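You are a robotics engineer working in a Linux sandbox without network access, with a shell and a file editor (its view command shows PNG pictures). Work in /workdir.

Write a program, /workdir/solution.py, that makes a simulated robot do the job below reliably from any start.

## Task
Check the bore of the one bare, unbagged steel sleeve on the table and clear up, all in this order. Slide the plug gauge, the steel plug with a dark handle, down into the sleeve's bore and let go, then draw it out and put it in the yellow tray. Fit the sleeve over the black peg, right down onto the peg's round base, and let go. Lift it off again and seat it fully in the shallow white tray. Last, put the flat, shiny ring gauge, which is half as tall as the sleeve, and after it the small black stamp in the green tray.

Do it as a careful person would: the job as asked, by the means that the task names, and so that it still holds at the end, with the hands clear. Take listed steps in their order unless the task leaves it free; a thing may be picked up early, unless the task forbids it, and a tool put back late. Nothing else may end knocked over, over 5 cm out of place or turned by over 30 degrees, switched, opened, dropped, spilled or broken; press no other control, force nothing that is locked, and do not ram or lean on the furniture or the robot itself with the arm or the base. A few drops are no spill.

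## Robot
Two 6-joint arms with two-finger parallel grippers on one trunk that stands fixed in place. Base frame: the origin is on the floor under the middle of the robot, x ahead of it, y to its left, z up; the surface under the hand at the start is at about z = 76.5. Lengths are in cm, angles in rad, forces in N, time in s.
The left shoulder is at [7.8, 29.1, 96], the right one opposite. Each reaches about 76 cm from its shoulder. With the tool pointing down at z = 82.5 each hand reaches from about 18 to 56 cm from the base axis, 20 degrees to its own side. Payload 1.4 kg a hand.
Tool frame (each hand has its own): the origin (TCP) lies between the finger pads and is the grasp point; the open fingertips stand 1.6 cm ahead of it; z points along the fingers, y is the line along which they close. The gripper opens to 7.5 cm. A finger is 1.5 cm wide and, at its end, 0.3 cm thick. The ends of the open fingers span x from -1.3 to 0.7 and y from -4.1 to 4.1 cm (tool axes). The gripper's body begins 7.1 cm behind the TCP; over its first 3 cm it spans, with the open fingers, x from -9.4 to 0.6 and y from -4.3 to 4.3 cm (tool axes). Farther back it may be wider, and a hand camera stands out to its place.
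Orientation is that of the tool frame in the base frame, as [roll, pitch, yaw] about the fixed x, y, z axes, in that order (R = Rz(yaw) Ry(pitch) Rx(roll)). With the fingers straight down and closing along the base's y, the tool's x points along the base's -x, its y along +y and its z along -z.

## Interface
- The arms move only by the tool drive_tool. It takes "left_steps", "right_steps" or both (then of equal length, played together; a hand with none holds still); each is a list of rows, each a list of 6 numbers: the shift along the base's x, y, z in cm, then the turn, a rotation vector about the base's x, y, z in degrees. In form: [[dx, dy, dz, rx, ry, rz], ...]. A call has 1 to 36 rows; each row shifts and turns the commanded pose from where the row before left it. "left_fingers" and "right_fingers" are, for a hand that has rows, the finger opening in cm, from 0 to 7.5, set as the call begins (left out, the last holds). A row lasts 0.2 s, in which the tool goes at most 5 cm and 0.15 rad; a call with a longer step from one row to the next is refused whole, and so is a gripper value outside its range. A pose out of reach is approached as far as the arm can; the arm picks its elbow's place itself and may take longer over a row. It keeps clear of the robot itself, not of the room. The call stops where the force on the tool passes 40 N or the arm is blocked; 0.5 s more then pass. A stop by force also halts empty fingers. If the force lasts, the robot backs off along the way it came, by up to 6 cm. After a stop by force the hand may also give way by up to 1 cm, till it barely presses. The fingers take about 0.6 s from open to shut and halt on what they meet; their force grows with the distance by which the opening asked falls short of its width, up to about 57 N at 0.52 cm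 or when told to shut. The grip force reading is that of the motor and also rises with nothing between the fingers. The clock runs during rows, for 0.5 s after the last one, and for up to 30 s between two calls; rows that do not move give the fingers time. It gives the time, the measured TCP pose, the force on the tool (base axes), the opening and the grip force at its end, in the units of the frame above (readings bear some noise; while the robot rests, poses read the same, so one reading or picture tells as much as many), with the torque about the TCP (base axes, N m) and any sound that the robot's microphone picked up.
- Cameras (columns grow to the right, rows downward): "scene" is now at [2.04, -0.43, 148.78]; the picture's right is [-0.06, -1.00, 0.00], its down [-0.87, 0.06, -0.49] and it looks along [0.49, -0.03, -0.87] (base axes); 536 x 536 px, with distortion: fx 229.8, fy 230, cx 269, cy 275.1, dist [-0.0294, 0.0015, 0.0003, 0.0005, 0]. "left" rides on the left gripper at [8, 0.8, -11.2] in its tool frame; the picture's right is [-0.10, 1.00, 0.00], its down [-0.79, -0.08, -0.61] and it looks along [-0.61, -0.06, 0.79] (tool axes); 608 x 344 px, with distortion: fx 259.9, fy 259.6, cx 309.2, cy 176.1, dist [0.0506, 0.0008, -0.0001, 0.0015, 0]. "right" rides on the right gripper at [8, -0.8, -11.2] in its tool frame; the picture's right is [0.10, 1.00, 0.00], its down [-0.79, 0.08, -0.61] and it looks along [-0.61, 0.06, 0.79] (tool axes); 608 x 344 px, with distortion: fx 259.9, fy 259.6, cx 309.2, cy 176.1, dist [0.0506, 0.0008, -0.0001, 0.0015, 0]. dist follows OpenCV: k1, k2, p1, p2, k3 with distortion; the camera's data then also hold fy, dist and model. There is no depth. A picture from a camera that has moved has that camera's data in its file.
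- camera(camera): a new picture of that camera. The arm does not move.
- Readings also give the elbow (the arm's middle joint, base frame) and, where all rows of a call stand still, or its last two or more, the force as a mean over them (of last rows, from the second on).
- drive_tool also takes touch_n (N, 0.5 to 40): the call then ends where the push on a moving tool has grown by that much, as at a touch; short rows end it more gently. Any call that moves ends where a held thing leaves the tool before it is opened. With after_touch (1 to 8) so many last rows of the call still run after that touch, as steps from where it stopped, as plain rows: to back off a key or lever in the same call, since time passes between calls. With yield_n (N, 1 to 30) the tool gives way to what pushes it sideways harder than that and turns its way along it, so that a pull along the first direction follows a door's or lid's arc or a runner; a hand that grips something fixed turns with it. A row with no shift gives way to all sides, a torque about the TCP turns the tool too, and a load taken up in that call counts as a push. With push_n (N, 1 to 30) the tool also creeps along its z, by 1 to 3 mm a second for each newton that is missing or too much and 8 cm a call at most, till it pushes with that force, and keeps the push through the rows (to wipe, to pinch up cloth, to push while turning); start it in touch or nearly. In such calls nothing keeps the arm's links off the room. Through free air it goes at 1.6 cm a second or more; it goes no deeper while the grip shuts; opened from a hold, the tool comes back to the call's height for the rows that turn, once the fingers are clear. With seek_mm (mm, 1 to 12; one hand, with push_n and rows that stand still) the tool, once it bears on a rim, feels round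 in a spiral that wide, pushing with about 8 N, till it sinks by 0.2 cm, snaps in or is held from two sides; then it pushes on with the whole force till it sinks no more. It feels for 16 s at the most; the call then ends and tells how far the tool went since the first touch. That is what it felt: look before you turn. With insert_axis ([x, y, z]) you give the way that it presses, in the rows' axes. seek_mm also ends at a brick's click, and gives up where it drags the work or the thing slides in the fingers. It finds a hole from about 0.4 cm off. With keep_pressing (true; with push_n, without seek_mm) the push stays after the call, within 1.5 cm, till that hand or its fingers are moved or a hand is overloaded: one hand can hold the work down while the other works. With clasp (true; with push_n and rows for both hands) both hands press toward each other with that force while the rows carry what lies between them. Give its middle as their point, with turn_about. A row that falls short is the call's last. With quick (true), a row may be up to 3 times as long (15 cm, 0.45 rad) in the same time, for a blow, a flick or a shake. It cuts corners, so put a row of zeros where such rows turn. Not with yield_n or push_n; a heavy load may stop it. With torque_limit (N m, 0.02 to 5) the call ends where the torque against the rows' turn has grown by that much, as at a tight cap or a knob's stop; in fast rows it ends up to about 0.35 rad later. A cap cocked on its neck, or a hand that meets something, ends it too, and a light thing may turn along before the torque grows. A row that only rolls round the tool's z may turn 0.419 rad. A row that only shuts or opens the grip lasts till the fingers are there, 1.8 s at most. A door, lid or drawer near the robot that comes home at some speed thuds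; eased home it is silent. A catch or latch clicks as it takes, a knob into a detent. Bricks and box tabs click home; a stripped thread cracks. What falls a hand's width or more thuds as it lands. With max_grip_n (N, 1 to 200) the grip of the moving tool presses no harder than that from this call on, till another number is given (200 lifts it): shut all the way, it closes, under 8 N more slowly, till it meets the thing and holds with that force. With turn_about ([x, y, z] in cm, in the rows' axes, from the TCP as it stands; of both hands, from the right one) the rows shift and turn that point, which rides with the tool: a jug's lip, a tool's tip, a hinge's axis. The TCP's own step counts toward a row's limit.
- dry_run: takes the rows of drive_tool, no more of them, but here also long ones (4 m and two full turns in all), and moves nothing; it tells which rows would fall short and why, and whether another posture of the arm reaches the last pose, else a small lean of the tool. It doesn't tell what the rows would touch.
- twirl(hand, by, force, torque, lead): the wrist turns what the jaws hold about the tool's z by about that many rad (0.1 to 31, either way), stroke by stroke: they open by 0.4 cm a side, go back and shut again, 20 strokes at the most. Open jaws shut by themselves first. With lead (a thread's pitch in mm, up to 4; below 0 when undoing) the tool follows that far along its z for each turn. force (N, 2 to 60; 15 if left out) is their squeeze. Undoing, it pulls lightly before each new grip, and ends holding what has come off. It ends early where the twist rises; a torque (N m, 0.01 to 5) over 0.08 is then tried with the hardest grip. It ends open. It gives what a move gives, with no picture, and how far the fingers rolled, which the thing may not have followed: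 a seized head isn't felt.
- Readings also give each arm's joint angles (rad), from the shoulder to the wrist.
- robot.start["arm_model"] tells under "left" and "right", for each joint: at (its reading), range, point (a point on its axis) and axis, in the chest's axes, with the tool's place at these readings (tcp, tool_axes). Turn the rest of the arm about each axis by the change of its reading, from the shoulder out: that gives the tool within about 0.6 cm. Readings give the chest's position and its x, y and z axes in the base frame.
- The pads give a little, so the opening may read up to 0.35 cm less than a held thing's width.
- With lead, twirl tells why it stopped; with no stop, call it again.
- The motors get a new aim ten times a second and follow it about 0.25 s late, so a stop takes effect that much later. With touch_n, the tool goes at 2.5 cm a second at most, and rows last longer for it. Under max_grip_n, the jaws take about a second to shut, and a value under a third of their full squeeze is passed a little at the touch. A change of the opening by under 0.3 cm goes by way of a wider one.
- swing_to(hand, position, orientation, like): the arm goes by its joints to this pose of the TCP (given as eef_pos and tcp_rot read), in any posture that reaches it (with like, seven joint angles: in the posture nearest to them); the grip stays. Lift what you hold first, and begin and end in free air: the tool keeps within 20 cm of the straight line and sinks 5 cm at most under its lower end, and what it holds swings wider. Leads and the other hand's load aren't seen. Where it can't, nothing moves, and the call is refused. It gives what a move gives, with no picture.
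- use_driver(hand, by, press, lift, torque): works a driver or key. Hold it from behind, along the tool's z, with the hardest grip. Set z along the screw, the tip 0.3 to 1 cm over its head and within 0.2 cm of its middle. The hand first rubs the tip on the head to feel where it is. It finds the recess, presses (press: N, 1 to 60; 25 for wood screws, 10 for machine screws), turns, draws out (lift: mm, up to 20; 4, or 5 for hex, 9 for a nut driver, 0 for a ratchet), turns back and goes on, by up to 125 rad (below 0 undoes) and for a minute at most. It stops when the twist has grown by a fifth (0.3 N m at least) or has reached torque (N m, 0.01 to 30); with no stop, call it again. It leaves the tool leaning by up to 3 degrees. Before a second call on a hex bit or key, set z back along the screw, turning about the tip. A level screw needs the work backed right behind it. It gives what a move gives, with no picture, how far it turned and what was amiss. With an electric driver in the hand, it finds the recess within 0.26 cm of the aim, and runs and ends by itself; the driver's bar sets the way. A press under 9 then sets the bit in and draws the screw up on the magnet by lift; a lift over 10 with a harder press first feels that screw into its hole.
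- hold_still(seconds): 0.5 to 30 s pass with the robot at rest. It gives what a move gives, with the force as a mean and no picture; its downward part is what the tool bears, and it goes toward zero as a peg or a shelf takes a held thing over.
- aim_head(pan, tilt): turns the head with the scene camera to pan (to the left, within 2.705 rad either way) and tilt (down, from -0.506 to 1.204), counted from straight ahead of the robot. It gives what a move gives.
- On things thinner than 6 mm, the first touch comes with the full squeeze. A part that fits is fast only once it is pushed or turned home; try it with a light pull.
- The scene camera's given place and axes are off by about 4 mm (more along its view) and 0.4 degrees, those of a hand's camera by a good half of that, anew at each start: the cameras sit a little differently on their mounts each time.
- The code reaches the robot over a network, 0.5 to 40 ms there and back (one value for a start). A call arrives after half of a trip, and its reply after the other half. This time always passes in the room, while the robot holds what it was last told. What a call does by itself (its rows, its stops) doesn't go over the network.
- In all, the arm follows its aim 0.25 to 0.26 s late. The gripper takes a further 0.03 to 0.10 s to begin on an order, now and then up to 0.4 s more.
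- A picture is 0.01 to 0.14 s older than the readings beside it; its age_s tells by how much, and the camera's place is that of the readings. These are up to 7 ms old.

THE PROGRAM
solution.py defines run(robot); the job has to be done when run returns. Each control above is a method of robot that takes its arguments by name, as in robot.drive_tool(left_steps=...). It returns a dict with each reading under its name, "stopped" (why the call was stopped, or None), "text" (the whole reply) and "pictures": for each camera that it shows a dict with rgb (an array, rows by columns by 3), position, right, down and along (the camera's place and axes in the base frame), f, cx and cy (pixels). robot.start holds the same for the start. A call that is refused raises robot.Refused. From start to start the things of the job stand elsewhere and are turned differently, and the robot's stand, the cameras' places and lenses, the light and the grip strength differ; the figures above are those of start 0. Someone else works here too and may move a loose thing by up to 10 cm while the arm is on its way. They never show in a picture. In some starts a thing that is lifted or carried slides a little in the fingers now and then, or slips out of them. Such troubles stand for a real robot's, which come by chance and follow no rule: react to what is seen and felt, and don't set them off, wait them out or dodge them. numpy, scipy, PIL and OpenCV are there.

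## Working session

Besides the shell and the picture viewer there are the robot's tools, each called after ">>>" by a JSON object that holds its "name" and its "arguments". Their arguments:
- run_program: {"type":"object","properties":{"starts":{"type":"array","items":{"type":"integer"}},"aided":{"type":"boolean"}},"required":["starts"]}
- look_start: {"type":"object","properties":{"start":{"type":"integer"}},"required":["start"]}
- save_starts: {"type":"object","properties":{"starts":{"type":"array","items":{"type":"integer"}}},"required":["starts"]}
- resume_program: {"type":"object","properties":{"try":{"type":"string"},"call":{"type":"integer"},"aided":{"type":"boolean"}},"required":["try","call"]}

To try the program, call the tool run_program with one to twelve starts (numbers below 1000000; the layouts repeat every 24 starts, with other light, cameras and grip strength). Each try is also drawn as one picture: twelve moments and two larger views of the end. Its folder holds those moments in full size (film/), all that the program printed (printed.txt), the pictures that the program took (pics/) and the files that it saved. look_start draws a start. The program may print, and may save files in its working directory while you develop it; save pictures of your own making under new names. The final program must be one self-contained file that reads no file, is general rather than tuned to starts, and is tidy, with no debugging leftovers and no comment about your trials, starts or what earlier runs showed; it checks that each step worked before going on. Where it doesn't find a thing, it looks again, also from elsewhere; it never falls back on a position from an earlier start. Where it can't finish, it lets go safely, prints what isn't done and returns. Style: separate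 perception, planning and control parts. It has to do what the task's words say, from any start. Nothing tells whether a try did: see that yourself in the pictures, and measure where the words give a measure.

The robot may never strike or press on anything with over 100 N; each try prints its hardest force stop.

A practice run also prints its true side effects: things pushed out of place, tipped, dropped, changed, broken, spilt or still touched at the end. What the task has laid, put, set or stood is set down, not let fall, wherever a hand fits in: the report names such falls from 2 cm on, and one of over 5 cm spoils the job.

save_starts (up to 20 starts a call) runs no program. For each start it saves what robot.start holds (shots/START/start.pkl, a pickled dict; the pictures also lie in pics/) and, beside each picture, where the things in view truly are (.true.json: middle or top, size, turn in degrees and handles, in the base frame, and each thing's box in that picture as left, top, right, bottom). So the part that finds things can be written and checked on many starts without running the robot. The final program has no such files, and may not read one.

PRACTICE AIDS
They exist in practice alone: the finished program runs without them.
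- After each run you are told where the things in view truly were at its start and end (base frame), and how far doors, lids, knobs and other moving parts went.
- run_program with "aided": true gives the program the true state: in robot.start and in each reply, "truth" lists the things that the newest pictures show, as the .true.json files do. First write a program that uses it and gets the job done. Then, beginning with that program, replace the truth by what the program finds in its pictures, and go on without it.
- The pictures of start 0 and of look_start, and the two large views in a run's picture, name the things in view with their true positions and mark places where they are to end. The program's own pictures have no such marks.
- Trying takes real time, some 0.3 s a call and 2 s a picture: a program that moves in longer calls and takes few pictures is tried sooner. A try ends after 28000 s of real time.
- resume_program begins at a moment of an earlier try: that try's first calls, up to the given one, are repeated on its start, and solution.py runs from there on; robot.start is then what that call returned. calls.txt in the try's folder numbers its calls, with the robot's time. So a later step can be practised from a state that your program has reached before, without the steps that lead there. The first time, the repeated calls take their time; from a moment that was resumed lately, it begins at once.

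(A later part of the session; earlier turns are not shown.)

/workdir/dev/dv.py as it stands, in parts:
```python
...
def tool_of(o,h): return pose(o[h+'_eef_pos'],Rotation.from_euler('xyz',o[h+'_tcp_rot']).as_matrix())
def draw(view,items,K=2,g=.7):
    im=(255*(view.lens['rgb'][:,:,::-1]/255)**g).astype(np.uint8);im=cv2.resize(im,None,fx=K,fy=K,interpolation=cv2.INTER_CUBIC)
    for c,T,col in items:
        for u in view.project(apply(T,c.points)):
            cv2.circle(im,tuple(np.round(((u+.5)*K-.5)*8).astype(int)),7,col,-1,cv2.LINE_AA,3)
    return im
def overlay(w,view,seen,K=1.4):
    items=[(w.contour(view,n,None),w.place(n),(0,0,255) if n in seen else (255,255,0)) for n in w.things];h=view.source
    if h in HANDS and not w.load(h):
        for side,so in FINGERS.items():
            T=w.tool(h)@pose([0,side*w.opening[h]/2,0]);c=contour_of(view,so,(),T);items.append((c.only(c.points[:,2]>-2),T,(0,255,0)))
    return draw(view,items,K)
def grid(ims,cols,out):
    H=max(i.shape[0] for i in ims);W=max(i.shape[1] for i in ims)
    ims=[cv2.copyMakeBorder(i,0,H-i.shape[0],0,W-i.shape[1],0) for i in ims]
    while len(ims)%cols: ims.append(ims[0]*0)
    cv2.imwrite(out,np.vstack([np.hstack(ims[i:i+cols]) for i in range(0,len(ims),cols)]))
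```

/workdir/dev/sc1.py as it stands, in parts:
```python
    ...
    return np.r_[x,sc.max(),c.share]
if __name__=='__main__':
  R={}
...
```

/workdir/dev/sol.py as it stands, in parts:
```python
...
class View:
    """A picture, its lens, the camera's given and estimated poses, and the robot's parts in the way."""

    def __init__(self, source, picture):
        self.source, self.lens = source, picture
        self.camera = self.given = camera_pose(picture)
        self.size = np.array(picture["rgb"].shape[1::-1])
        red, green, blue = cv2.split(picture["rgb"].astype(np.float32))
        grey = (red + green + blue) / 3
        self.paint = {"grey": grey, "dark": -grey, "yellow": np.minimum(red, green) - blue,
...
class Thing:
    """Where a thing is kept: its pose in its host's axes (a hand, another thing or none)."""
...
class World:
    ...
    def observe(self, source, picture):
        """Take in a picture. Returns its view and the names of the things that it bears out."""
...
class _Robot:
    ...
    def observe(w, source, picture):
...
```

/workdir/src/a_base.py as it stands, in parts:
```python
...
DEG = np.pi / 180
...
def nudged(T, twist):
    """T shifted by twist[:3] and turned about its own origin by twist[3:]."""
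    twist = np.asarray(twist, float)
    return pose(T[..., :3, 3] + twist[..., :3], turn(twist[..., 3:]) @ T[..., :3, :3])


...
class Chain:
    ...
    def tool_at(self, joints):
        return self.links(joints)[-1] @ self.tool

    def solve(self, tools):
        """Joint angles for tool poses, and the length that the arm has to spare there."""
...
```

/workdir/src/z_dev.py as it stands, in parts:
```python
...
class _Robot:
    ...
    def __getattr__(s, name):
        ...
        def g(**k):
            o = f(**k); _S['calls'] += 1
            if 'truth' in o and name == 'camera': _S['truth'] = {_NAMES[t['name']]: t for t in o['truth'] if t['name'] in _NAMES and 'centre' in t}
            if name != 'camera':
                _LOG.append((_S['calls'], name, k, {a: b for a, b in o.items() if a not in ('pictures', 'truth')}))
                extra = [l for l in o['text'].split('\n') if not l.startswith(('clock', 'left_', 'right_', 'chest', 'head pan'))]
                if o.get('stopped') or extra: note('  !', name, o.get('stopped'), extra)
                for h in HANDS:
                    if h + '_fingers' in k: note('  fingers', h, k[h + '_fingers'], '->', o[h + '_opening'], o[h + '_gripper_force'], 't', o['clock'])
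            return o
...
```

>>> {"name": "run_program", "arguments": {"starts": [0,5], "aided": true}}

```text
start 0: the program ran to its end; ended at 37 s after 9 calls; force stops 0; side effects: none; picture: runs/007_start0/film.png
truly, at the start (base frame, cm): plug gauge middle [36.2, -22.4, 82.0], turned 127.0 degrees; sleeve's bore top [28.7, -12.0, 76.5], turned 18.0 degrees; yellow sample tray top [50.2, -27.7, 76.7], turned 79.0 degrees; bare steel sleeve middle [28.7, -12.0, 78.2], turned 18.0 degrees; base of the gauge peg top [46.0, -8.0, 77.6], turned 90.0 degrees; white to-measure tray top [57.0, -6.5, 76.8], turned 90.0 degrees; 30 mm ring gauge middle [35.5, 33.3, 77.4], turned 36.0 degrees; green bore-ok tray top [49.0, 22.0, 76.7], turned 90.0 degrees; pre-inked inspection stamp middle [37.9, 13.8, 79.9], turned 27.0 degrees; green bore-ok tray middle [49.0, 22.0, 78.2], turned 90.0 degrees; lid middle [45.0, -72.0, 101.3], turned 90.0 degrees; green water bottle middle [45.0, -72.0, 89.1], turned 90.0 degrees; black bore gauge peg middle [46.0, -8.0, 79.4], turned 90.0 degrees; yellow sample tray middle [50.2, -27.7, 78.2], turned 79.0 degrees; white to-measure tray middle [57.0, -6.5, 77.5], turned 90.0 degrees; bagged steel sleeve middle [64.0, -42.5, 78.3], turned 53.0 degrees
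truly, at the end (base frame, cm): plug gauge middle [36.2, -22.4, 82.0], turned 127.0 degrees; sleeve's bore top [28.7, -12.0, 76.5], turned 18.0 degrees; yellow sample tray top [50.2, -27.7, 76.7], turned 79.0 degrees; bare steel sleeve middle [28.7, -12.0, 78.2], turned 18.0 degrees; base of the gauge peg top [46.0, -8.0, 77.6], turned 90.0 degrees; white to-measure tray top [57.0, -6.5, 76.8], turned 90.0 degrees; 30 mm ring gauge middle [35.5, 33.3, 77.4], turned 36.0 degrees; green bore-ok tray top [49.0, 22.0, 76.7], turned 90.0 degrees; pre-inked inspection stamp middle [37.9, 13.8, 79.9], turned 27.0 degrees
Traceback (most recent call last):
  File "solution.py", line 1310, in run
    try: _run(_Robot(robot))
         ~~~~^^^^^^^^^^^^^^^
  File "solution.py", line 1244, in run
    Job(robot).run()
    ~~~~~~~~~~~~~~^^
  File "solution.py", line 1220, in run
    self.survey(SHAPES)
    ~~~~~~~~~~~^^^^^^^^
  File "solution.py", line 1112, in survey
    raise Trouble(f"cannot find the {', '.join(set(wanted) & set(self.lacking()))}")
<run_path>.Trouble: cannot find the ring

start 5: the program ran to its end; ended at 117 s after 93 calls; force stops 0; side effects: plug gauge is still touched; picture: runs/007_start5/film.png
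truly, at the start (base frame, cm): plug gauge middle [29.5, -13.5, 82.0], turned -172.0 degrees; sleeve's bore top [29.0, -4.0, 76.5], turned 151.0 degrees; yellow sample tray top [38.4, -26.6, 76.7], turned -3.0 degrees; bare steel sleeve middle [29.0, -4.0, 78.2], turned 151.0 degrees; base of the gauge peg top [46.0, -8.0, 77.6], turned 90.0 degrees; white to-measure tray top [57.0, -6.5, 76.8], turned 90.0 degrees; 30 mm ring gauge middle [31.5, 32.5, 77.4], turned -101.0 degrees; green bore-ok tray top [48.9, 31.8, 76.7], turned 88.0 degrees; pre-inked inspection stamp middle [30.3, 14.3, 79.9], turned -103.0 degrees; yellow sample tray middle [38.4, -26.6, 78.2], turned -3.0 degrees; black bore gauge peg middle [46.0, -8.0, 79.4], turned 90.0 degrees; bagged steel sleeve middle [65.3, -34.5, 78.3], turned 34.0 degrees; bagged steel sleeve middle [66.3, -26.5, 78.3], turned 112.0 degrees; bagged steel sleeve middle [64.0, -42.5, 78.3], turned 53.0 degrees; bagged steel sleeve middle [66.3, -18.9, 78.3], turned -172.0 degrees; white to-measure tray middle [57.0, -6.5, 77.5], turned 90.0 degrees
truly, at the end (base frame, cm): plug gauge middle [28.6, -3.4, 83.0], turned -175.0 degrees; sleeve's bore top [28.6, -3.3, 76.5], turned 150.0 degrees; yellow sample tray top [38.4, -26.6, 76.7], turned -3.0 degrees; bare steel sleeve middle [28.6, -3.3, 78.2], turned 150.0 degrees; base of the gauge peg top [46.0, -8.0, 77.6], turned 90.0 degrees; white to-measure tray top [57.0, -6.5, 76.8], turned 90.0 degrees; pre-inked inspection stamp middle [30.3, 14.3, 79.9], turned -103.0 degrees; black bore gauge peg middle [46.0, -8.0, 79.4], turned 90.0 degrees; yellow sample tray middle [38.4, -26.6, 78.2], turned -3.0 degrees; white to-measure tray middle [57.0, -6.5, 77.5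], turned 90.0 degrees; green water bottle middle [45.0, -72.0, 89.1], turned 90.0 degrees; bagged steel sleeve middle [66.3, -18.9, 78.3], turned -172.0 degrees; bagged steel sleeve middle [69.0, -11.5, 78.3], turned -70.0 degrees; bagged steel sleeve middle [66.3, -26.5, 78.3], turned 112.0 degrees
slide the plug gauge into the sleeve: the plug does not go down on the sleeve
```

```bash
cd /workdir; cat runs/007_start0/dev.txt | head -20; cat runs/007_start5/dev.txt; ls runs/007_start5; cat > dev/lk.py <<'E'
from dv import *
def load(run,i):
    W,src,p,tr=pickle.load(open(f'/workdir/runs/{run}/looks/%03d.pkl'%i,'rb'));p['rgb']=cv2.imdecode(p['rgb'],1)
    def mk(C,d): o=C.__new__(C);o.__dict__.update(d);return o
    W['things']={k:Thing(**t) for k,t in W['things'].items()};W['estimate']=mk(Estimate,W['estimate']);W['chains']={k:mk(Chain,c) for k,c in W['chains'].items()}
    return mk(World,W),src,p,tr
if __name__=='__main__':
    run=sys.argv[1];K=float(sys.argv[2]);cols=int(sys.argv[3]);ims=[]
    for i in sys.argv[4:]:
        raw=i.endswith('r');i=int(i.rstrip('r'));w,src,p,tr=load(run,i);v,seen=w.observe(src,p);im=draw(v,[],K) if raw else overlay(w,v,seen,K)
        if src!='scene': im=im[:int(230*K),int(100*K):int(510*K)][::-1,::-1].copy()
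        cv2.putText(im,str(i),(4,18),0,.6,(255,0,255),2);ims.append(im)
    grid(ims,cols,'/workdir/view/a.png')
E
```

```text
[1]   ! drive_tool None ["left joints allow a turn about the tool's z of: [2.094, -2.094]"]
[2]   ! drive_tool None ["right joints allow a turn about the tool's z of: [2.094, -2.094]"]
[3] look 1 scene d0.00/0.0 
[3] search peg False True [(0.67, [46.2, -8.0, 76.5]), (0.24, [73.3, 7.4, 76.5])]
[3] search yellow tray False True [(0.6, [50.9, -27.8, 76.5]), (0.6, [50.9, -27.9, 76.5])]
[3] search green tray False True [(0.63, [49.6, 22.3, 76.5]), (0.59, [49.8, 21.8, 76.5])]
[3] search white tray False True [(0.65, [57.8, -6.5, 76.5]), (0.52, [57.8, -7.4, 76.5])]
[3] search stamp False True [(0.47, [38.1, 13.9, 76.5]), (0.43, [35.9, 13.0, 76.5])]
[3] search sleeve False True [(0.56, [35.2, 33.1, 76.5]), (0.42, [29.1, -12.0, 76.5])]
[3] search ring False False [(0.41, [70.2, 6.1, 76.5]), (0.35, [30.0, -12.5, 76.5])]
[3] search plug False True [(0.38, [34.7, 12.4, 76.5]), (0.37, [36.5, -22.3, 76.5])]
[4]   ! drive_tool None ["left joints allow a turn about the tool's z of: [2.094, -2.094]"]
[5]   ! drive_tool None ["right joints allow a turn about the tool's z of: [2.094, -2.269]"]
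[6] look 2 scene d0.00/0.0 peg 0.66/1.0[0.6 0.5 0.0] yel 0.59/1.0 gre 0.61/1.0 whi 0.65/1.0 sta 0.35/0.4[0.5 0.8 0.0] sle 0.54/1.0[6.6 45.6 0.0] plu 0.34/0.6[-1.3 35.1 -0.0]
[6] search ring False False [(0.42, [70.2, 6.3, 76.5]), (0.33, [30.1, -11.6, 76.5])]
[7]   ! drive_tool None ["left joints allow a turn about the tool's z of: [2.094, -2.269]"]
[8]   ! drive_tool None ["right joints allow a turn about the tool's z of: [2.094, -2.094]"]
[9] look 3 scene d0.00/0.0 peg 0.67/1.0 yel 0.61/1.0 gre 0.62/1.0 whi 0.65/1.0 sta 0.34/0.4[0.6 0.9 0.0] sle 0.53/1.0[6.6 45.9 0.0] plu 0.38/0.6[-1.3 35.2 -0.0]
[9] search ring False False [(0.42, [70.3, 6.4, 76.5]), (0.35, [29.9, -12.1, 76.5])]
[9] Traceback (most recent call last):
[1]   ! drive_tool None ["left joints allow a turn about the tool's z of: [2.094, -2.269]"]
[2]   ! drive_tool None ["right joints allow a turn about the tool's z of: [2.094, -2.269]"]
[3] look 1 scene d0.00/0.0 
[3] search peg False True [(0.59, [45.1, -7.7, 76.5]), (0.24, [50.8, 37.8, 76.5])]
[3] search yellow tray False True [(0.62, [38.2, -26.2, 76.5]), (0.55, [38.7, -26.1, 76.5])]
[3] search green tray False True [(0.65, [48.5, 31.9, 76.5]), (0.63, [48.5, 32.1, 76.5])]
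[3] search white tray False True [(0.65, [56.9, -6.3, 76.5]), (0.48, [58.3, 70.2, 76.5])]
[3] search stamp False True [(0.58, [29.9, 14.4, 76.5]), (0.37, [32.2, -14.6, 76.5])]
[3] search sleeve False True [(0.55, [30.6, 31.9, 76.5]), (0.54, [28.8, -3.8, 76.5])]
[3] search ring False True [(0.44, [68.5, 6.1, 76.5]), (0.41, [29.9, -3.3, 76.5])]
[3] search plug False True [(0.42, [29.3, -13.2, 76.5]), (0.23, [65.9, -17.3, 76.5])]
[3] plan plug sleeve left pitch 15 heading -60 w 2.10
[4]   ! drive_tool None ["left joints allow a turn about the tool's z of: [2.094, -2.094]"]
[5]   ! drive_tool None ["left joints allow a turn about the tool's z of: [2.094, -2.094]"]
[5]   fingers left 5.10 -> 5.11 0.10 t 26.10
[6] look 2 left d1.57/4.1 peg 0.58/1.0[-0.3 0.3 0.0] yel 0.62/0.4 whi 0.62/0.6 plu 0.48/1.0[-0.3 0.2 -0.0]
[6] plan plug sleeve left pitch 15 heading -60 w 2.10
[7]   ! drive_tool None ["left joints allow a turn about the tool's z of: [2.094, -1.92]"]
[8]   ! drive_tool None ["left joints allow a turn about the tool's z of: [2.094, -1.92]"]
[9]   ! drive_tool None ["left joints allow a turn about the tool's z of: [2.094, -2.094]"]
[10]   ! drive_tool None ["left joints allow a turn about the tool's z of: [2.094, -1.92]"]
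[11]   ! drive_tool None ["left joints allow a turn about the tool's z of: [2.094, -1.92]"]
[12]   ! drive_tool None ["left joints allow a turn about the tool's z of: [2.094, -2.094]"]
[12]   reach 7.08->0.11 (tol 0.20) in 6
[13] look 3 left d0.17/0.3 peg 0.72/0.6[-0.4 0.3 -0.0] yel 0.57/0.3 whi 0.68/0.3 plu 0.58/1.0[-0.3 0.3 -0.0]
[14]   ! drive_tool None ["left joints allow a turn about the tool's z of: [2.094, -1.92]"]
[14]   reach 2.01->0.16 (tol 0.20) in 1
[15] look 4 left d0.05/0.1 peg 0.69/0.6[-0.4 0.3 -0.0] whi 0.66/0.3 plu 0.60/1.0[-0.3 0.3 0.0]
[16]   ! drive_tool None ["left joints allow a turn about the tool's z of: [2.094, -1.92]"]
[16]   fingers left 0.00 -> 2.15 59.40 t 36.70
[17]   ! drive_tool None ["left joints allow a turn about the tool's z of: [2.094, -1.92]"]
[17] lift [-0.05  0.21  0.13  0.01  0.01  0.  ]
[18]   ! drive_tool None ["left joints allow a turn about the tool's z of: [2.094, -1.92]"]
[19]   ! drive_tool None ["left joints allow a turn about the tool's z of: [2.094, -1.92]"]
[20]   ! drive_tool None ["left joints allow a turn about the tool's z of: [2.094, -1.92]"]
[21] look 5 left d0.12/0.5 peg 0.62/1.0[-0.4 0.3 -0.0] yel 0.63/0.4 whi 0.70/0.3 plu 0.48/0.7[-0.3 0.2 0.1 t0/1]
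[22]   ! drive_tool None ["left joints allow a turn about the tool's z of: [3.142, -1.222]"]
[23]   ! drive_tool None ["left joints allow a turn about the tool's z of: [3.142, -1.222]"]
[24] look 6 left d0.56/0.9 gre 0.60/0.5 sta 0.49/0.4[-0.3 0.3 -0.0] rin? 0.08/0.6[37.0 -26.6 -0.0] plu 0.48/0.7[-0.6 0.2 0.7 t2/1]
[24] search sleeve True False [(0.2, [39.5, 26.5, 76.5]), (0.2, [39.2, 26.4, 76.5])]
[25] look 7 scene d0.00/0.0 peg 0.61/1.0[-0.4 0.2 -0.0] yel 0.63/1.0 gre 0.64/0.6 whi 0.64/1.0 sta 0.56/1.0[-0.4 0.3 -0.0] rin 0.42/1.0[37.1 -26.7 -0.0]
[25] search sleeve False True [(0.53, [28.7, -3.8, 76.5]), (0.31, [63.3, 25.3, 76.5])]
[26]   ! drive_tool None ["left joints allow a turn about the tool's z of: [3.142, -1.222]"]
[27]   ! drive_tool None ["left joints allow a turn about the tool's z of: [2.269, -1.92]"]
[28]   ! drive_tool None ["left joints allow a turn about the tool's z of: [2.269, -1.92]"]
[29] look 8 left d1.00/1.8 peg 0.56/0.6[-0.2 0.1 0.0] whi 0.54/0.7 rin 0.35/0.3[37.5 -26.4 -0.0] plu 0.32/0.8[-0.1 1.1 1.1 t1/1]
[29] search sleeve True False [(0.05, [20.9, -5.5, 76.5]), (0.04, [24.3, -6.1, 76.5])]
[30] look 9 scene d0.00/0.0 yel 0.62/1.0 whi 0.58/0.3 rin 0.41/1.0[37.5 -26.4 -0.0] plu? 0.06/0.3[-0.0 1.1 1.1 t1/1] sle 0.46/0.4[-0.3 0.2 0.1]
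[31]   ! drive_tool None ["left joints allow a turn about the tool's z of: [2.094, -2.094]"]
[32] look 10 left d0.49/1.0 peg 0.64/1.0[-0.3 0.0 0.0] whi 0.65/0.8 plu 0.34/0.8[-0.4 0.9 1.1 t1/0] sle 0.64/0.3[-0.3 0.2 0.1]
[33]   ! drive_tool None ["left joints allow a turn about the tool's z of: [2.094, -2.094]"]
[34]   ! drive_tool None ["left joints allow a turn about the tool's z of: [2.094, -2.094]"]
[35]   ! drive_tool None ["left joints allow a turn about the tool's z of: [2.094, -2.094]"]
[36]   ! drive_tool None ["left joints allow a turn about the tool's z of: [2.094, -2.094]"]
[37]   ! drive_tool None ["left joints allow a turn about the tool's z of: [2.094, -2.094]"]
[38]   ! drive_tool None ["left joints allow a turn about the tool's z of: [2.094, -2.094]"]
[39]   ! drive_tool None ["left joints allow a turn about the tool's z of: [2.094, -2.094]"]
[39]   reach 0.18->0.17 (tol 0.05) in 6
[40] look 11 left d0.34/0.2 peg 0.64/1.0[-0.4 0.1 0.0] whi 0.65/0.6 plu 0.34/0.8[-0.5 0.9 1.1 t2/1] sle 0.51/0.6[-0.2 0.2 0.0]
[41]   ! drive_tool None ["left joints allow a turn about the tool's z of: [2.094, -2.094]"]
[42]   ! drive_tool None ["left joints allow a turn about the tool's z of: [2.094, -2.094]"]
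[43]   ! drive_tool None ["left joints allow a turn about the tool's z of: [2.094, -2.094]"]
[44]   ! drive_tool None ["left joints allow a turn about the tool's z of: [2.094, -2.094]"]
[45]   ! drive_tool None ["left joints allow a turn about the tool's z of: [2.094, -2.094]"]
[46]   ! drive_tool None ["left joints allow a turn about the tool's z of: [2.094, -2.094]"]
[46]   reach 0.34->0.26 (tol 0.05) in 6
[47] look 12 left d0.05/0.0 peg 0.63/1.0[-0.4 0.1 0.0] whi 0.66/0.6 plu 0.38/0.8[-0.4 0.8 1.1 t2/1] sle 0.53/0.6[-0.2 0.2 0.0]
[48]   ! drive_tool None ["left joints allow a turn about the tool's z of: [2.094, -2.094]"]
[49]   ! drive_tool None ["left joints allow a turn about the tool's z of: [2.094, -2.094]"]
[50]   ! drive_tool None ["left joints allow a turn about the tool's z of: [2.094, -2.094]"]
[51]   ! drive_tool None ["left joints allow a turn about the tool's z of: [2.094, -2.094]"]
[52]   ! drive_tool None ["left joints allow a turn about the tool's z of: [2.094, -2.094]"]
[52]   reach 0.22->0.04 (tol 0.05) in 5
[53] look 13 left d0.05/0.1 peg 0.64/1.0[-0.4 0.1 0.0] whi 0.64/0.6 plu 0.36/0.8[-0.4 0.7 1.0 t1/0] sle 0.54/0.6[-0.2 0.2 0.0]
[54]   ! drive_tool None ["left joints allow a turn about the tool's z of: [2.094, -2.094]"]
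[55]   ! drive_tool None ["left joints allow a turn about the tool's z of: [2.094, -2.094]"]
[56]   ! drive_tool None ["left joints allow a turn about the tool's z of: [2.094, -2.094]"]
[57]   ! drive_tool None ["left joints allow a turn about the tool's z of: [2.094, -2.094]"]
[58]   ! drive_tool None ["left joints allow a turn about the tool's z of: [2.094, -2.094]"]
[59]   ! drive_tool None ["left joints allow a turn about the tool's z of: [2.094, -2.094]"]
[59]   reach 0.15->0.18 (tol 0.05) in 6
[60] look 14 left d0.05/0.2 peg 0.64/1.0[-0.4 0.1 0.0] whi 0.66/0.6 plu 0.39/0.8[-0.4 0.7 0.9 t1/0] sle 0.54/0.6[-0.2 0.2 0.0]
[61]   ! drive_tool None ["left joints allow a turn about the tool's z of: [2.094, -2.094]"]
[62]   ! drive_tool None ["left joints allow a turn about the tool's z of: [2.094, -2.094]"]
[63]   ! drive_tool None ["left joints allow a turn about the tool's z of: [2.094, -2.094]"]
[64]   ! drive_tool None ["left joints allow a turn about the tool's z of: [2.094, -2.094]"]
[65]   ! drive_tool None ["left joints allow a turn about the tool's z of: [2.094, -2.094]"]
[66]   ! drive_tool None ["left joints allow a turn about the tool's z of: [2.094, -2.094]"]
[66]   reach 1.67->0.29 (tol 0.05) in 6
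[67] look 15 left d0.15/0.2 peg 0.65/1.0[-0.4 0.1 0.0] whi 0.70/0.6 plu 0.37/0.6[-0.4 0.7 0.7 t1/0] sle 0.53/0.7[-0.2 0.2 0.0]
[68]   ! drive_tool None ["left joints allow a turn about the tool's z of: [2.094, -2.094]"]
[69]   ! drive_tool None ["left joints allow a turn about the tool's z of: [2.094, -2.094]"]
[70]   ! drive_tool None ["left joints allow a turn about the tool's z of: [2.094, -2.094]"]
[71]   ! drive_tool None ["left joints allow a turn about the tool's z of: [2.094, -2.094]"]
[72]   ! drive_tool None ["left joints allow a turn about the tool's z of: [2.094, -2.094]"]
[73]   ! drive_tool None ["left joints allow a turn about the tool's z of: [2.094, -2.094]"]
[73]   reach 0.39->0.31 (tol 0.05) in 6
[74] look 16 left d0.11/0.0 peg 0.65/1.0[-0.4 0.1 0.0] whi 0.68/0.6 plu 0.40/0.6[-0.4 0.6 0.5 t1/0] sle 0.53/0.7[-0.2 0.2 0.0]
[75]   ! drive_tool None ["left joints allow a turn about the tool's z of: [2.094, -2.094]"]
[76]   ! drive_tool None ["left joints allow a turn about the tool's z of: [2.094, -2.094]"]
[77]   ! drive_tool None ["left joints allow a turn about the tool's z of: [2.094, -2.094]"]
[78]   ! drive_tool None ["left joints allow a turn about the tool's z of: [2.094, -2.094]"]
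[79]   ! drive_tool None ["left joints allow a turn about the tool's z of: [2.094, -2.094]"]
[80]   ! drive_tool None ["left joints allow a turn about the tool's z of: [2.094, -2.094]"]
[80]   reach 0.42->0.17 (tol 0.05) in 6
[81] look 17 left d0.17/0.2 peg 0.65/1.0[-0.4 0.1 0.0] whi 0.70/0.6 plu 0.52/0.6[-0.3 0.5 0.4 t1/1] sle 0.55/0.7[-0.3 0.3 0.0]
[82]   ! drive_tool None ["left joints allow a turn about the tool's z of: [2.094, -2.094]"]
[83]   ! drive_tool None ["left joints allow a turn about the tool's z of: [2.094, -2.094]"]
[84]   ! drive_tool None ["left joints allow a turn about the tool's z of: [2.094, -2.094]"]
[85]   ! drive_tool None ["left joints allow a turn about the tool's z of: [2.094, -2.094]"]
[86]   ! drive_tool None ["left joints allow a turn about the tool's z of: [2.094, -2.094]"]
[87]   ! drive_tool None ["left joints allow a turn about the tool's z of: [2.094, -2.094]"]
[87]   reach 0.49->0.92 (tol 0.05) in 6
[88] look 18 left d0.16/0.9 peg 0.65/1.0[-0.3 0.0 0.1] whi 0.71/0.6 plu 0.55/0.5[-0.2 0.2 0.5 t2/2] sle 0.47/0.7[0.1 -0.2 -0.1]
[89]   ! drive_tool None ["left joints allow a turn about the tool's z of: [2.094, -2.094]"]
[89] press 1.50 1.80
[90]   ! drive_tool None ["left joints allow a turn about the tool's z of: [2.094, -2.094]"]
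[90] press 1.00 1.66
[91]   ! drive_tool None ["left joints allow a turn about the tool's z of: [2.094, -2.094]"]
[91] press 0.50 1.58
[92]   ! drive_tool None ["left joints allow a turn about the tool's z of: [2.094, -2.094]"]
[92] press -0.00 1.40
[93] look 19 left d0.19/0.4 peg 0.65/1.0[-0.3 -0.0 0.1] whi 0.71/0.5 plu 0.54/0.5[-0.2 0.1 0.4 t1/0] sle 0.49/0.7[0.0 -0.2 0.0]
[93] PRINT slide the plug gauge into the sleeve: the plug does not go down on the sleeve
[93] end 129.50 17.39
calls.txt
dev.txt
film
film.png
looks
moves.pkl
pics
printed.txt
solution.py
```

```bash
cd /workdir; sed -i "s/'chest', 'head pan'))/'chest', 'head pan', 'left joints allow', 'right joints allow'))/" src/z_dev.py; cat > dev/mv.py <<'E'
from dv import *
from lk import load
def table(run,h):
    w=load(run,1)[0];K=w.chains[h];M=pickle.load(open(f'/workdir/runs/{run}/moves.pkl','rb'));aim=K.tool_at(K.rest);out=[]
    for n,name,k,o in M:
        if h+'_steps' not in k: continue
        A=[aim]
        for r in k[h+'_steps']: aim=nudged(aim,np.r_[r[:3],np.array(r[3:])*DEG]);A.append(aim)
        out.append((n,K.solve(np.array(A))[0],K.solve(tool_of(o,h))[0],o,k))
    return out
if __name__=='__main__':
    T=table(sys.argv[1],sys.argv[2]);f=lambda x:' '.join('%5.1f'%v if abs(v)<99 else '  ***' for v in x*1e3)
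    for a,b in zip(T,T[1:]):
        if int(sys.argv[3])<=b[0]<=int(sys.argv[4]): print('%3d %2d'%(b[0],len(b[1])-1),'daim',f(b[1][-1]-a[1][-1]),'| dq',f(b[2]-a[2]),'| lead',f(b[1][-1]-b[2]),b[3][sys.argv[2]+'_ft_force'])
E
python3 dev/mv.py 007_start5 left 5 60
```

```text
  5  2 daim   0.0   0.0   0.0   0.0   0.0   0.0 | dq   0.0   1.2  -2.0   0.9   0.5   1.9 | lead   3.4  11.2  -4.2  -8.6  -0.4  -0.9 [-3.3, 6.2, -1.5]
  7  8 daim  12.0   ***  72.0   *** -50.7  13.7 | dq  14.4   ***  60.5   *** -45.0  12.1 | lead   1.0   3.4   7.3  -5.1  -6.1   0.6 [1.2, -2.5, 0.5]
  8  2 daim  -5.6 -22.1   3.5   7.6  12.9  -0.5 | dq  -2.5  -1.3   3.5   3.1   7.2   1.5 | lead  -2.0 -17.4   7.4  -0.6  -0.4  -1.3 [3.3, -6.1, 0.0]
  9  2 daim   0.2  -7.8   0.1  -0.4 -13.5  -6.4 | dq  -0.5  -2.0   1.1   2.7  -6.2  -3.3 | lead  -1.3 -23.1   6.3  -3.7  -7.7  -4.4 [0.8, -1.6, -1.2]
 10  2 daim   3.2  -5.8 -10.0  -4.8  11.9   7.8 | dq  -0.2 -15.0   3.3  -9.4  -1.1  -0.5 | lead   2.1 -13.9  -7.0   0.8   5.2   3.9 [-0.5, 1.3, -1.2]
 11  2 daim   0.9  22.2  -4.4  11.0   3.4   1.9 | dq   1.9   1.0 -12.6  13.7   4.8   2.8 | lead   1.1   7.4   1.3  -1.9   3.7   3.0 [0.3, 0.0, 0.4]
 12  2 daim  -4.2   8.3  18.2 -12.2 -11.1  -7.3 | dq  -2.4   5.2  10.5  -8.6  -2.0  -5.0 | lead  -0.8  10.4   9.0  -5.5  -5.3   0.6 [2.8, -5.3, 2.5]
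 14  4 daim  -1.6  17.6  50.3 -67.5  -1.5  12.4 | dq   0.7  15.8  49.2 -65.4  -1.2   8.3 | lead  -3.1  12.2  10.1  -7.7  -5.6   4.7 [-0.4, -0.9, 1.8]
 16  2 daim   0.0   0.0   0.0   0.0   0.0   0.0 | dq  -0.2  -1.3   5.0  -5.8   1.3   3.5 | lead  -2.9  13.5   5.1  -1.8  -6.9   1.2 [0.2, -0.6, 0.9]
 17  7 daim   0.0 -27.0 -30.7  37.4  -0.0   0.0 | dq  -1.3  -0.1  -6.0  16.1  -0.3   0.9 | lead  -1.6 -13.4 -19.6  19.5  -6.6   0.3 [-2.5, 2.8, -3.6]
 18  8 daim   3.0 -28.0 -64.5  82.6   0.3  -2.9 | dq  -1.1  -1.5 -64.8   ***  -5.1  -2.3 | lead   2.5 -39.9 -19.3  -3.1  -1.1  -0.3 [-1.2, 1.0, -6.3]
 19  4 daim   2.4 -26.5   0.3 -27.4   9.6   7.8 | dq   2.9 -24.5  -4.0 -19.3   9.1   6.6 | lead   2.0 -41.9 -15.0 -11.2  -0.7   0.9 [2.6, -4.0, -5.4]
 20  4 daim  -0.5 -16.5 -93.7   *** -13.3 -11.6 | dq   1.1 -25.1 -70.9  96.9  -6.9  -5.6 | lead   0.4 -33.2 -37.8   1.6  -7.0  -5.1 [0.0, 0.1, -6.8]
 22 25 daim   ***   ***   ***   ***   ***   *** | dq   ***   ***   ***   ***   ***   *** | lead  -2.5  -5.7  -9.4 -23.7   4.2   6.1 [2.4, -1.1, -2.6]
 23  2 daim  -1.9  40.1  19.8 -21.4   0.8   4.4 | dq   2.7  37.6  19.0 -26.7   2.1  14.5 | lead  -7.1  -3.2  -8.6 -18.5   3.0  -3.9 [-1.4, 0.5, -2.9]
 26  2 daim   0.0 -38.1 -72.9  92.7   0.0   0.0 | dq   0.8 -22.3 -61.9  85.9   1.9   2.0 | lead  -7.8 -18.9 -19.6 -11.6   1.1  -5.9 [-1.0, 0.3, -6.0]
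 27 21 daim   ***   ***   *** -83.7   ***   *** | dq   ***   ***   *** -74.7   ***   *** | lead   0.4  -8.1 -16.4 -20.6  -3.8  -6.7 [-2.2, 4.8, -5.3]
 28  3 daim   5.7  23.1  68.0 -84.1  13.3  10.5 | dq   4.9  21.6  52.7 -80.7   8.5   2.6 | lead   1.2  -6.6  -1.1 -24.0   1.0   1.3 [0.3, 0.4, -2.0]
 31  3 daim  11.3  37.9 -66.6  41.4 -30.3 -93.7 | dq  10.5  36.3 -47.9  23.1 -24.7 -87.9 | lead   1.9  -5.0 -19.8  -5.7  -4.6  -4.5 [-1.7, 4.6, -5.0]
 33  7 daim -11.4   ***   ***  78.1  -4.3 -22.8 | dq  -7.3   ***   ***  71.5  -2.5 -24.2 | lead  -2.2  -6.1 -24.1   0.9  -6.4  -3.1 [-3.1, 4.5, -4.5]
 34  2 daim  -0.9   2.5  13.2  -9.3  -1.8   7.8 | dq  -0.6   0.9   1.9  -1.7  -4.6   1.3 | lead  -2.5  -4.5 -12.7  -6.7  -3.7   3.4 [-0.4, 0.9, -2.7]
 35  2 daim  -0.3   1.6   1.4  -2.8  12.3   0.1 | dq  -1.2   4.4  -0.1   0.5   5.9   2.7 | lead  -1.6  -7.3 -11.3 -10.0   2.7   0.8 [-2.6, 3.1, -3.6]
 36  2 daim   3.2 -15.8   1.4  -3.3 -12.8  -6.4 | dq   0.8   0.3  -1.9   0.9  -8.8  -6.0 | lead   0.8 -23.4  -8.0 -14.2  -1.2   0.3 [0.0, 0.3, -3.9]
 37  2 daim   0.1  -3.1   3.3  -4.2  15.2   9.8 | dq   0.9  -2.1   1.6  -1.9  10.1   3.8 | lead  -0.0 -24.4  -6.3 -16.5   3.9   6.3 [2.0, -3.8, -2.9]
 38  2 daim  -3.2  -1.0   1.7  -2.3 -14.1  -0.4 | dq  -1.4   0.8  -0.4  -2.3  -8.0   3.4 | lead  -1.8 -26.3  -4.1 -16.6  -2.2   2.4 [0.5, -2.3, -3.7]
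 39  2 daim   0.6  -1.8   2.1  -0.0  13.1  -6.4 | dq   0.2   1.2   3.5  -4.7   6.8  -0.8 | lead  -1.4 -29.3  -5.5 -11.9   4.2  -3.2 [2.0, -4.0, -3.7]
 41  2 daim  -7.0 -10.3   9.5 -12.0 -12.1  -8.1 | dq  -4.2  -2.2   7.2  -9.7  -7.4 -10.6 | lead  -4.2 -37.4  -3.2 -14.2  -0.5  -0.6 [3.2, -5.4, -4.7]
 42  2 daim  -2.4  -8.2   2.3   7.1  14.6   9.0 | dq  -4.3  -9.7   6.9   0.6   5.3   4.5 | lead  -2.4 -36.0  -7.7  -7.7   8.7   3.9 [2.6, -2.9, -4.6]
 43  2 daim   5.1  14.5 -14.6   1.7  -0.4  -8.3 | dq   4.2   1.7  -2.2   2.3   7.1   0.1 | lead  -1.4 -23.2 -20.1  -8.2   1.2  -4.6 [-1.6, 2.3, -6.2]
 44  2 daim  -5.5  -0.3  -2.4  -0.5  -9.6  -2.1 | dq  -4.2  -0.5  -5.6   1.2  -2.2  -0.1 | lead  -2.7 -23.0 -16.9  -9.9  -6.2  -6.5 [-0.1, -0.1, -5.2]
 45  2 daim   5.1   0.2  13.2  -4.8  -5.3  -1.9 | dq   4.6  -1.4   6.5  -8.8  -7.8  -2.3 | lead  -2.2 -21.4 -10.1  -5.9  -3.7  -6.2 [1.9, -2.2, -3.3]
 46  2 daim  -5.9   1.6 -13.2  11.9  12.1   0.3 | dq  -4.4   1.7  -5.0  16.4   3.4  -6.3 | lead  -3.7 -21.4 -18.3 -10.4   4.9   0.4 [-2.9, 4.3, -5.0]
 48  2 daim   4.9 -17.7  17.6 -19.0   0.5   6.7 | dq   2.4  -3.8   6.2 -16.7   2.9   4.3 | lead  -1.2 -35.3  -7.0 -12.8   2.6   2.7 [4.0, -3.6, -3.9]
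 49  2 daim  -3.9  -0.9   1.3   7.3  -9.1   2.3 | dq  -2.3  -1.1   2.1  -1.0  -5.6   4.5 | lead  -2.8 -35.2  -7.8  -4.5  -0.9   0.6 [2.4, -3.7, -4.0]
 50  2 daim   4.8   0.1 -10.8   3.5  13.3  -8.6 | dq   2.5  -0.3  -2.3  14.5   6.8  -1.5 | lead  -0.5 -34.8 -16.2 -15.5   5.5  -6.5 [0.4, 1.4, -6.2]
 51  2 daim  -4.1   0.5  11.5 -15.8 -12.7  -0.6 | dq  -1.5   0.4  -0.9 -16.2  -5.4  -6.1 | lead  -3.1 -34.7  -3.8 -15.1  -1.8  -1.0 [2.4, -4.5, -4.1]
 52  2 daim   3.8   0.0   2.4  10.0  11.9  11.8 | dq   0.1  -2.8   7.4   0.3   2.7   4.8 | lead   0.7 -31.8  -8.8  -5.4   7.4   6.0 [2.5, -3.6, -3.2]
 54  2 daim   2.9  -6.8   0.6   2.2  -9.1  -0.4 | dq   2.9  -5.0   1.6  -0.6   0.2   0.9 | lead   0.7 -33.6  -9.8  -2.6  -1.8   4.8 [2.1, -3.1, -4.0]
 55  2 daim   0.0  14.6 -10.9   2.8   0.4   0.3 | dq  -1.1   2.1  -2.8   9.7  -3.1  -1.2 | lead   1.8 -21.1 -17.9  -9.5   1.7   6.2 [-1.3, 1.9, -5.9]
 56  2 daim   1.2  -0.5  11.8 -11.7   9.6   1.5 | dq   2.1  -1.0   1.9  -5.3  11.8   5.9 | lead   0.9 -20.6  -8.0 -15.9  -0.5   1.8 [1.7, -2.7, -2.2]
 57  2 daim  -4.1   0.5  -0.1  -1.6 -17.9 -10.8 | dq  -2.3   0.0   2.7  -4.5 -11.4  -4.1 | lead  -1.0 -20.1 -10.9 -13.1  -7.0  -4.9 [0.9, -1.9, -2.8]
 58  2 daim   4.5   0.4 -10.0   7.7  12.7  -0.3 | dq   1.0   0.4  -1.9   7.6   0.3  -5.7 | lead   2.5 -20.2 -19.0 -13.0   5.3   0.5 [-1.1, 1.8, -5.3]
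 59  2 daim   0.3  -0.0  -0.9  -9.5   2.7   6.4 | dq   1.3  -0.5  -1.5  -9.2   3.6   6.1 | lead   1.5 -19.7 -18.4 -13.3   4.4   0.8 [0.2, 0.6, -3.9]
```

```bash
cd /workdir; OMP_NUM_THREADS=1 python3 dev/lk.py 007_start5 2 2 4 5 6 8 11r 17r
```

```text
(no output)
```

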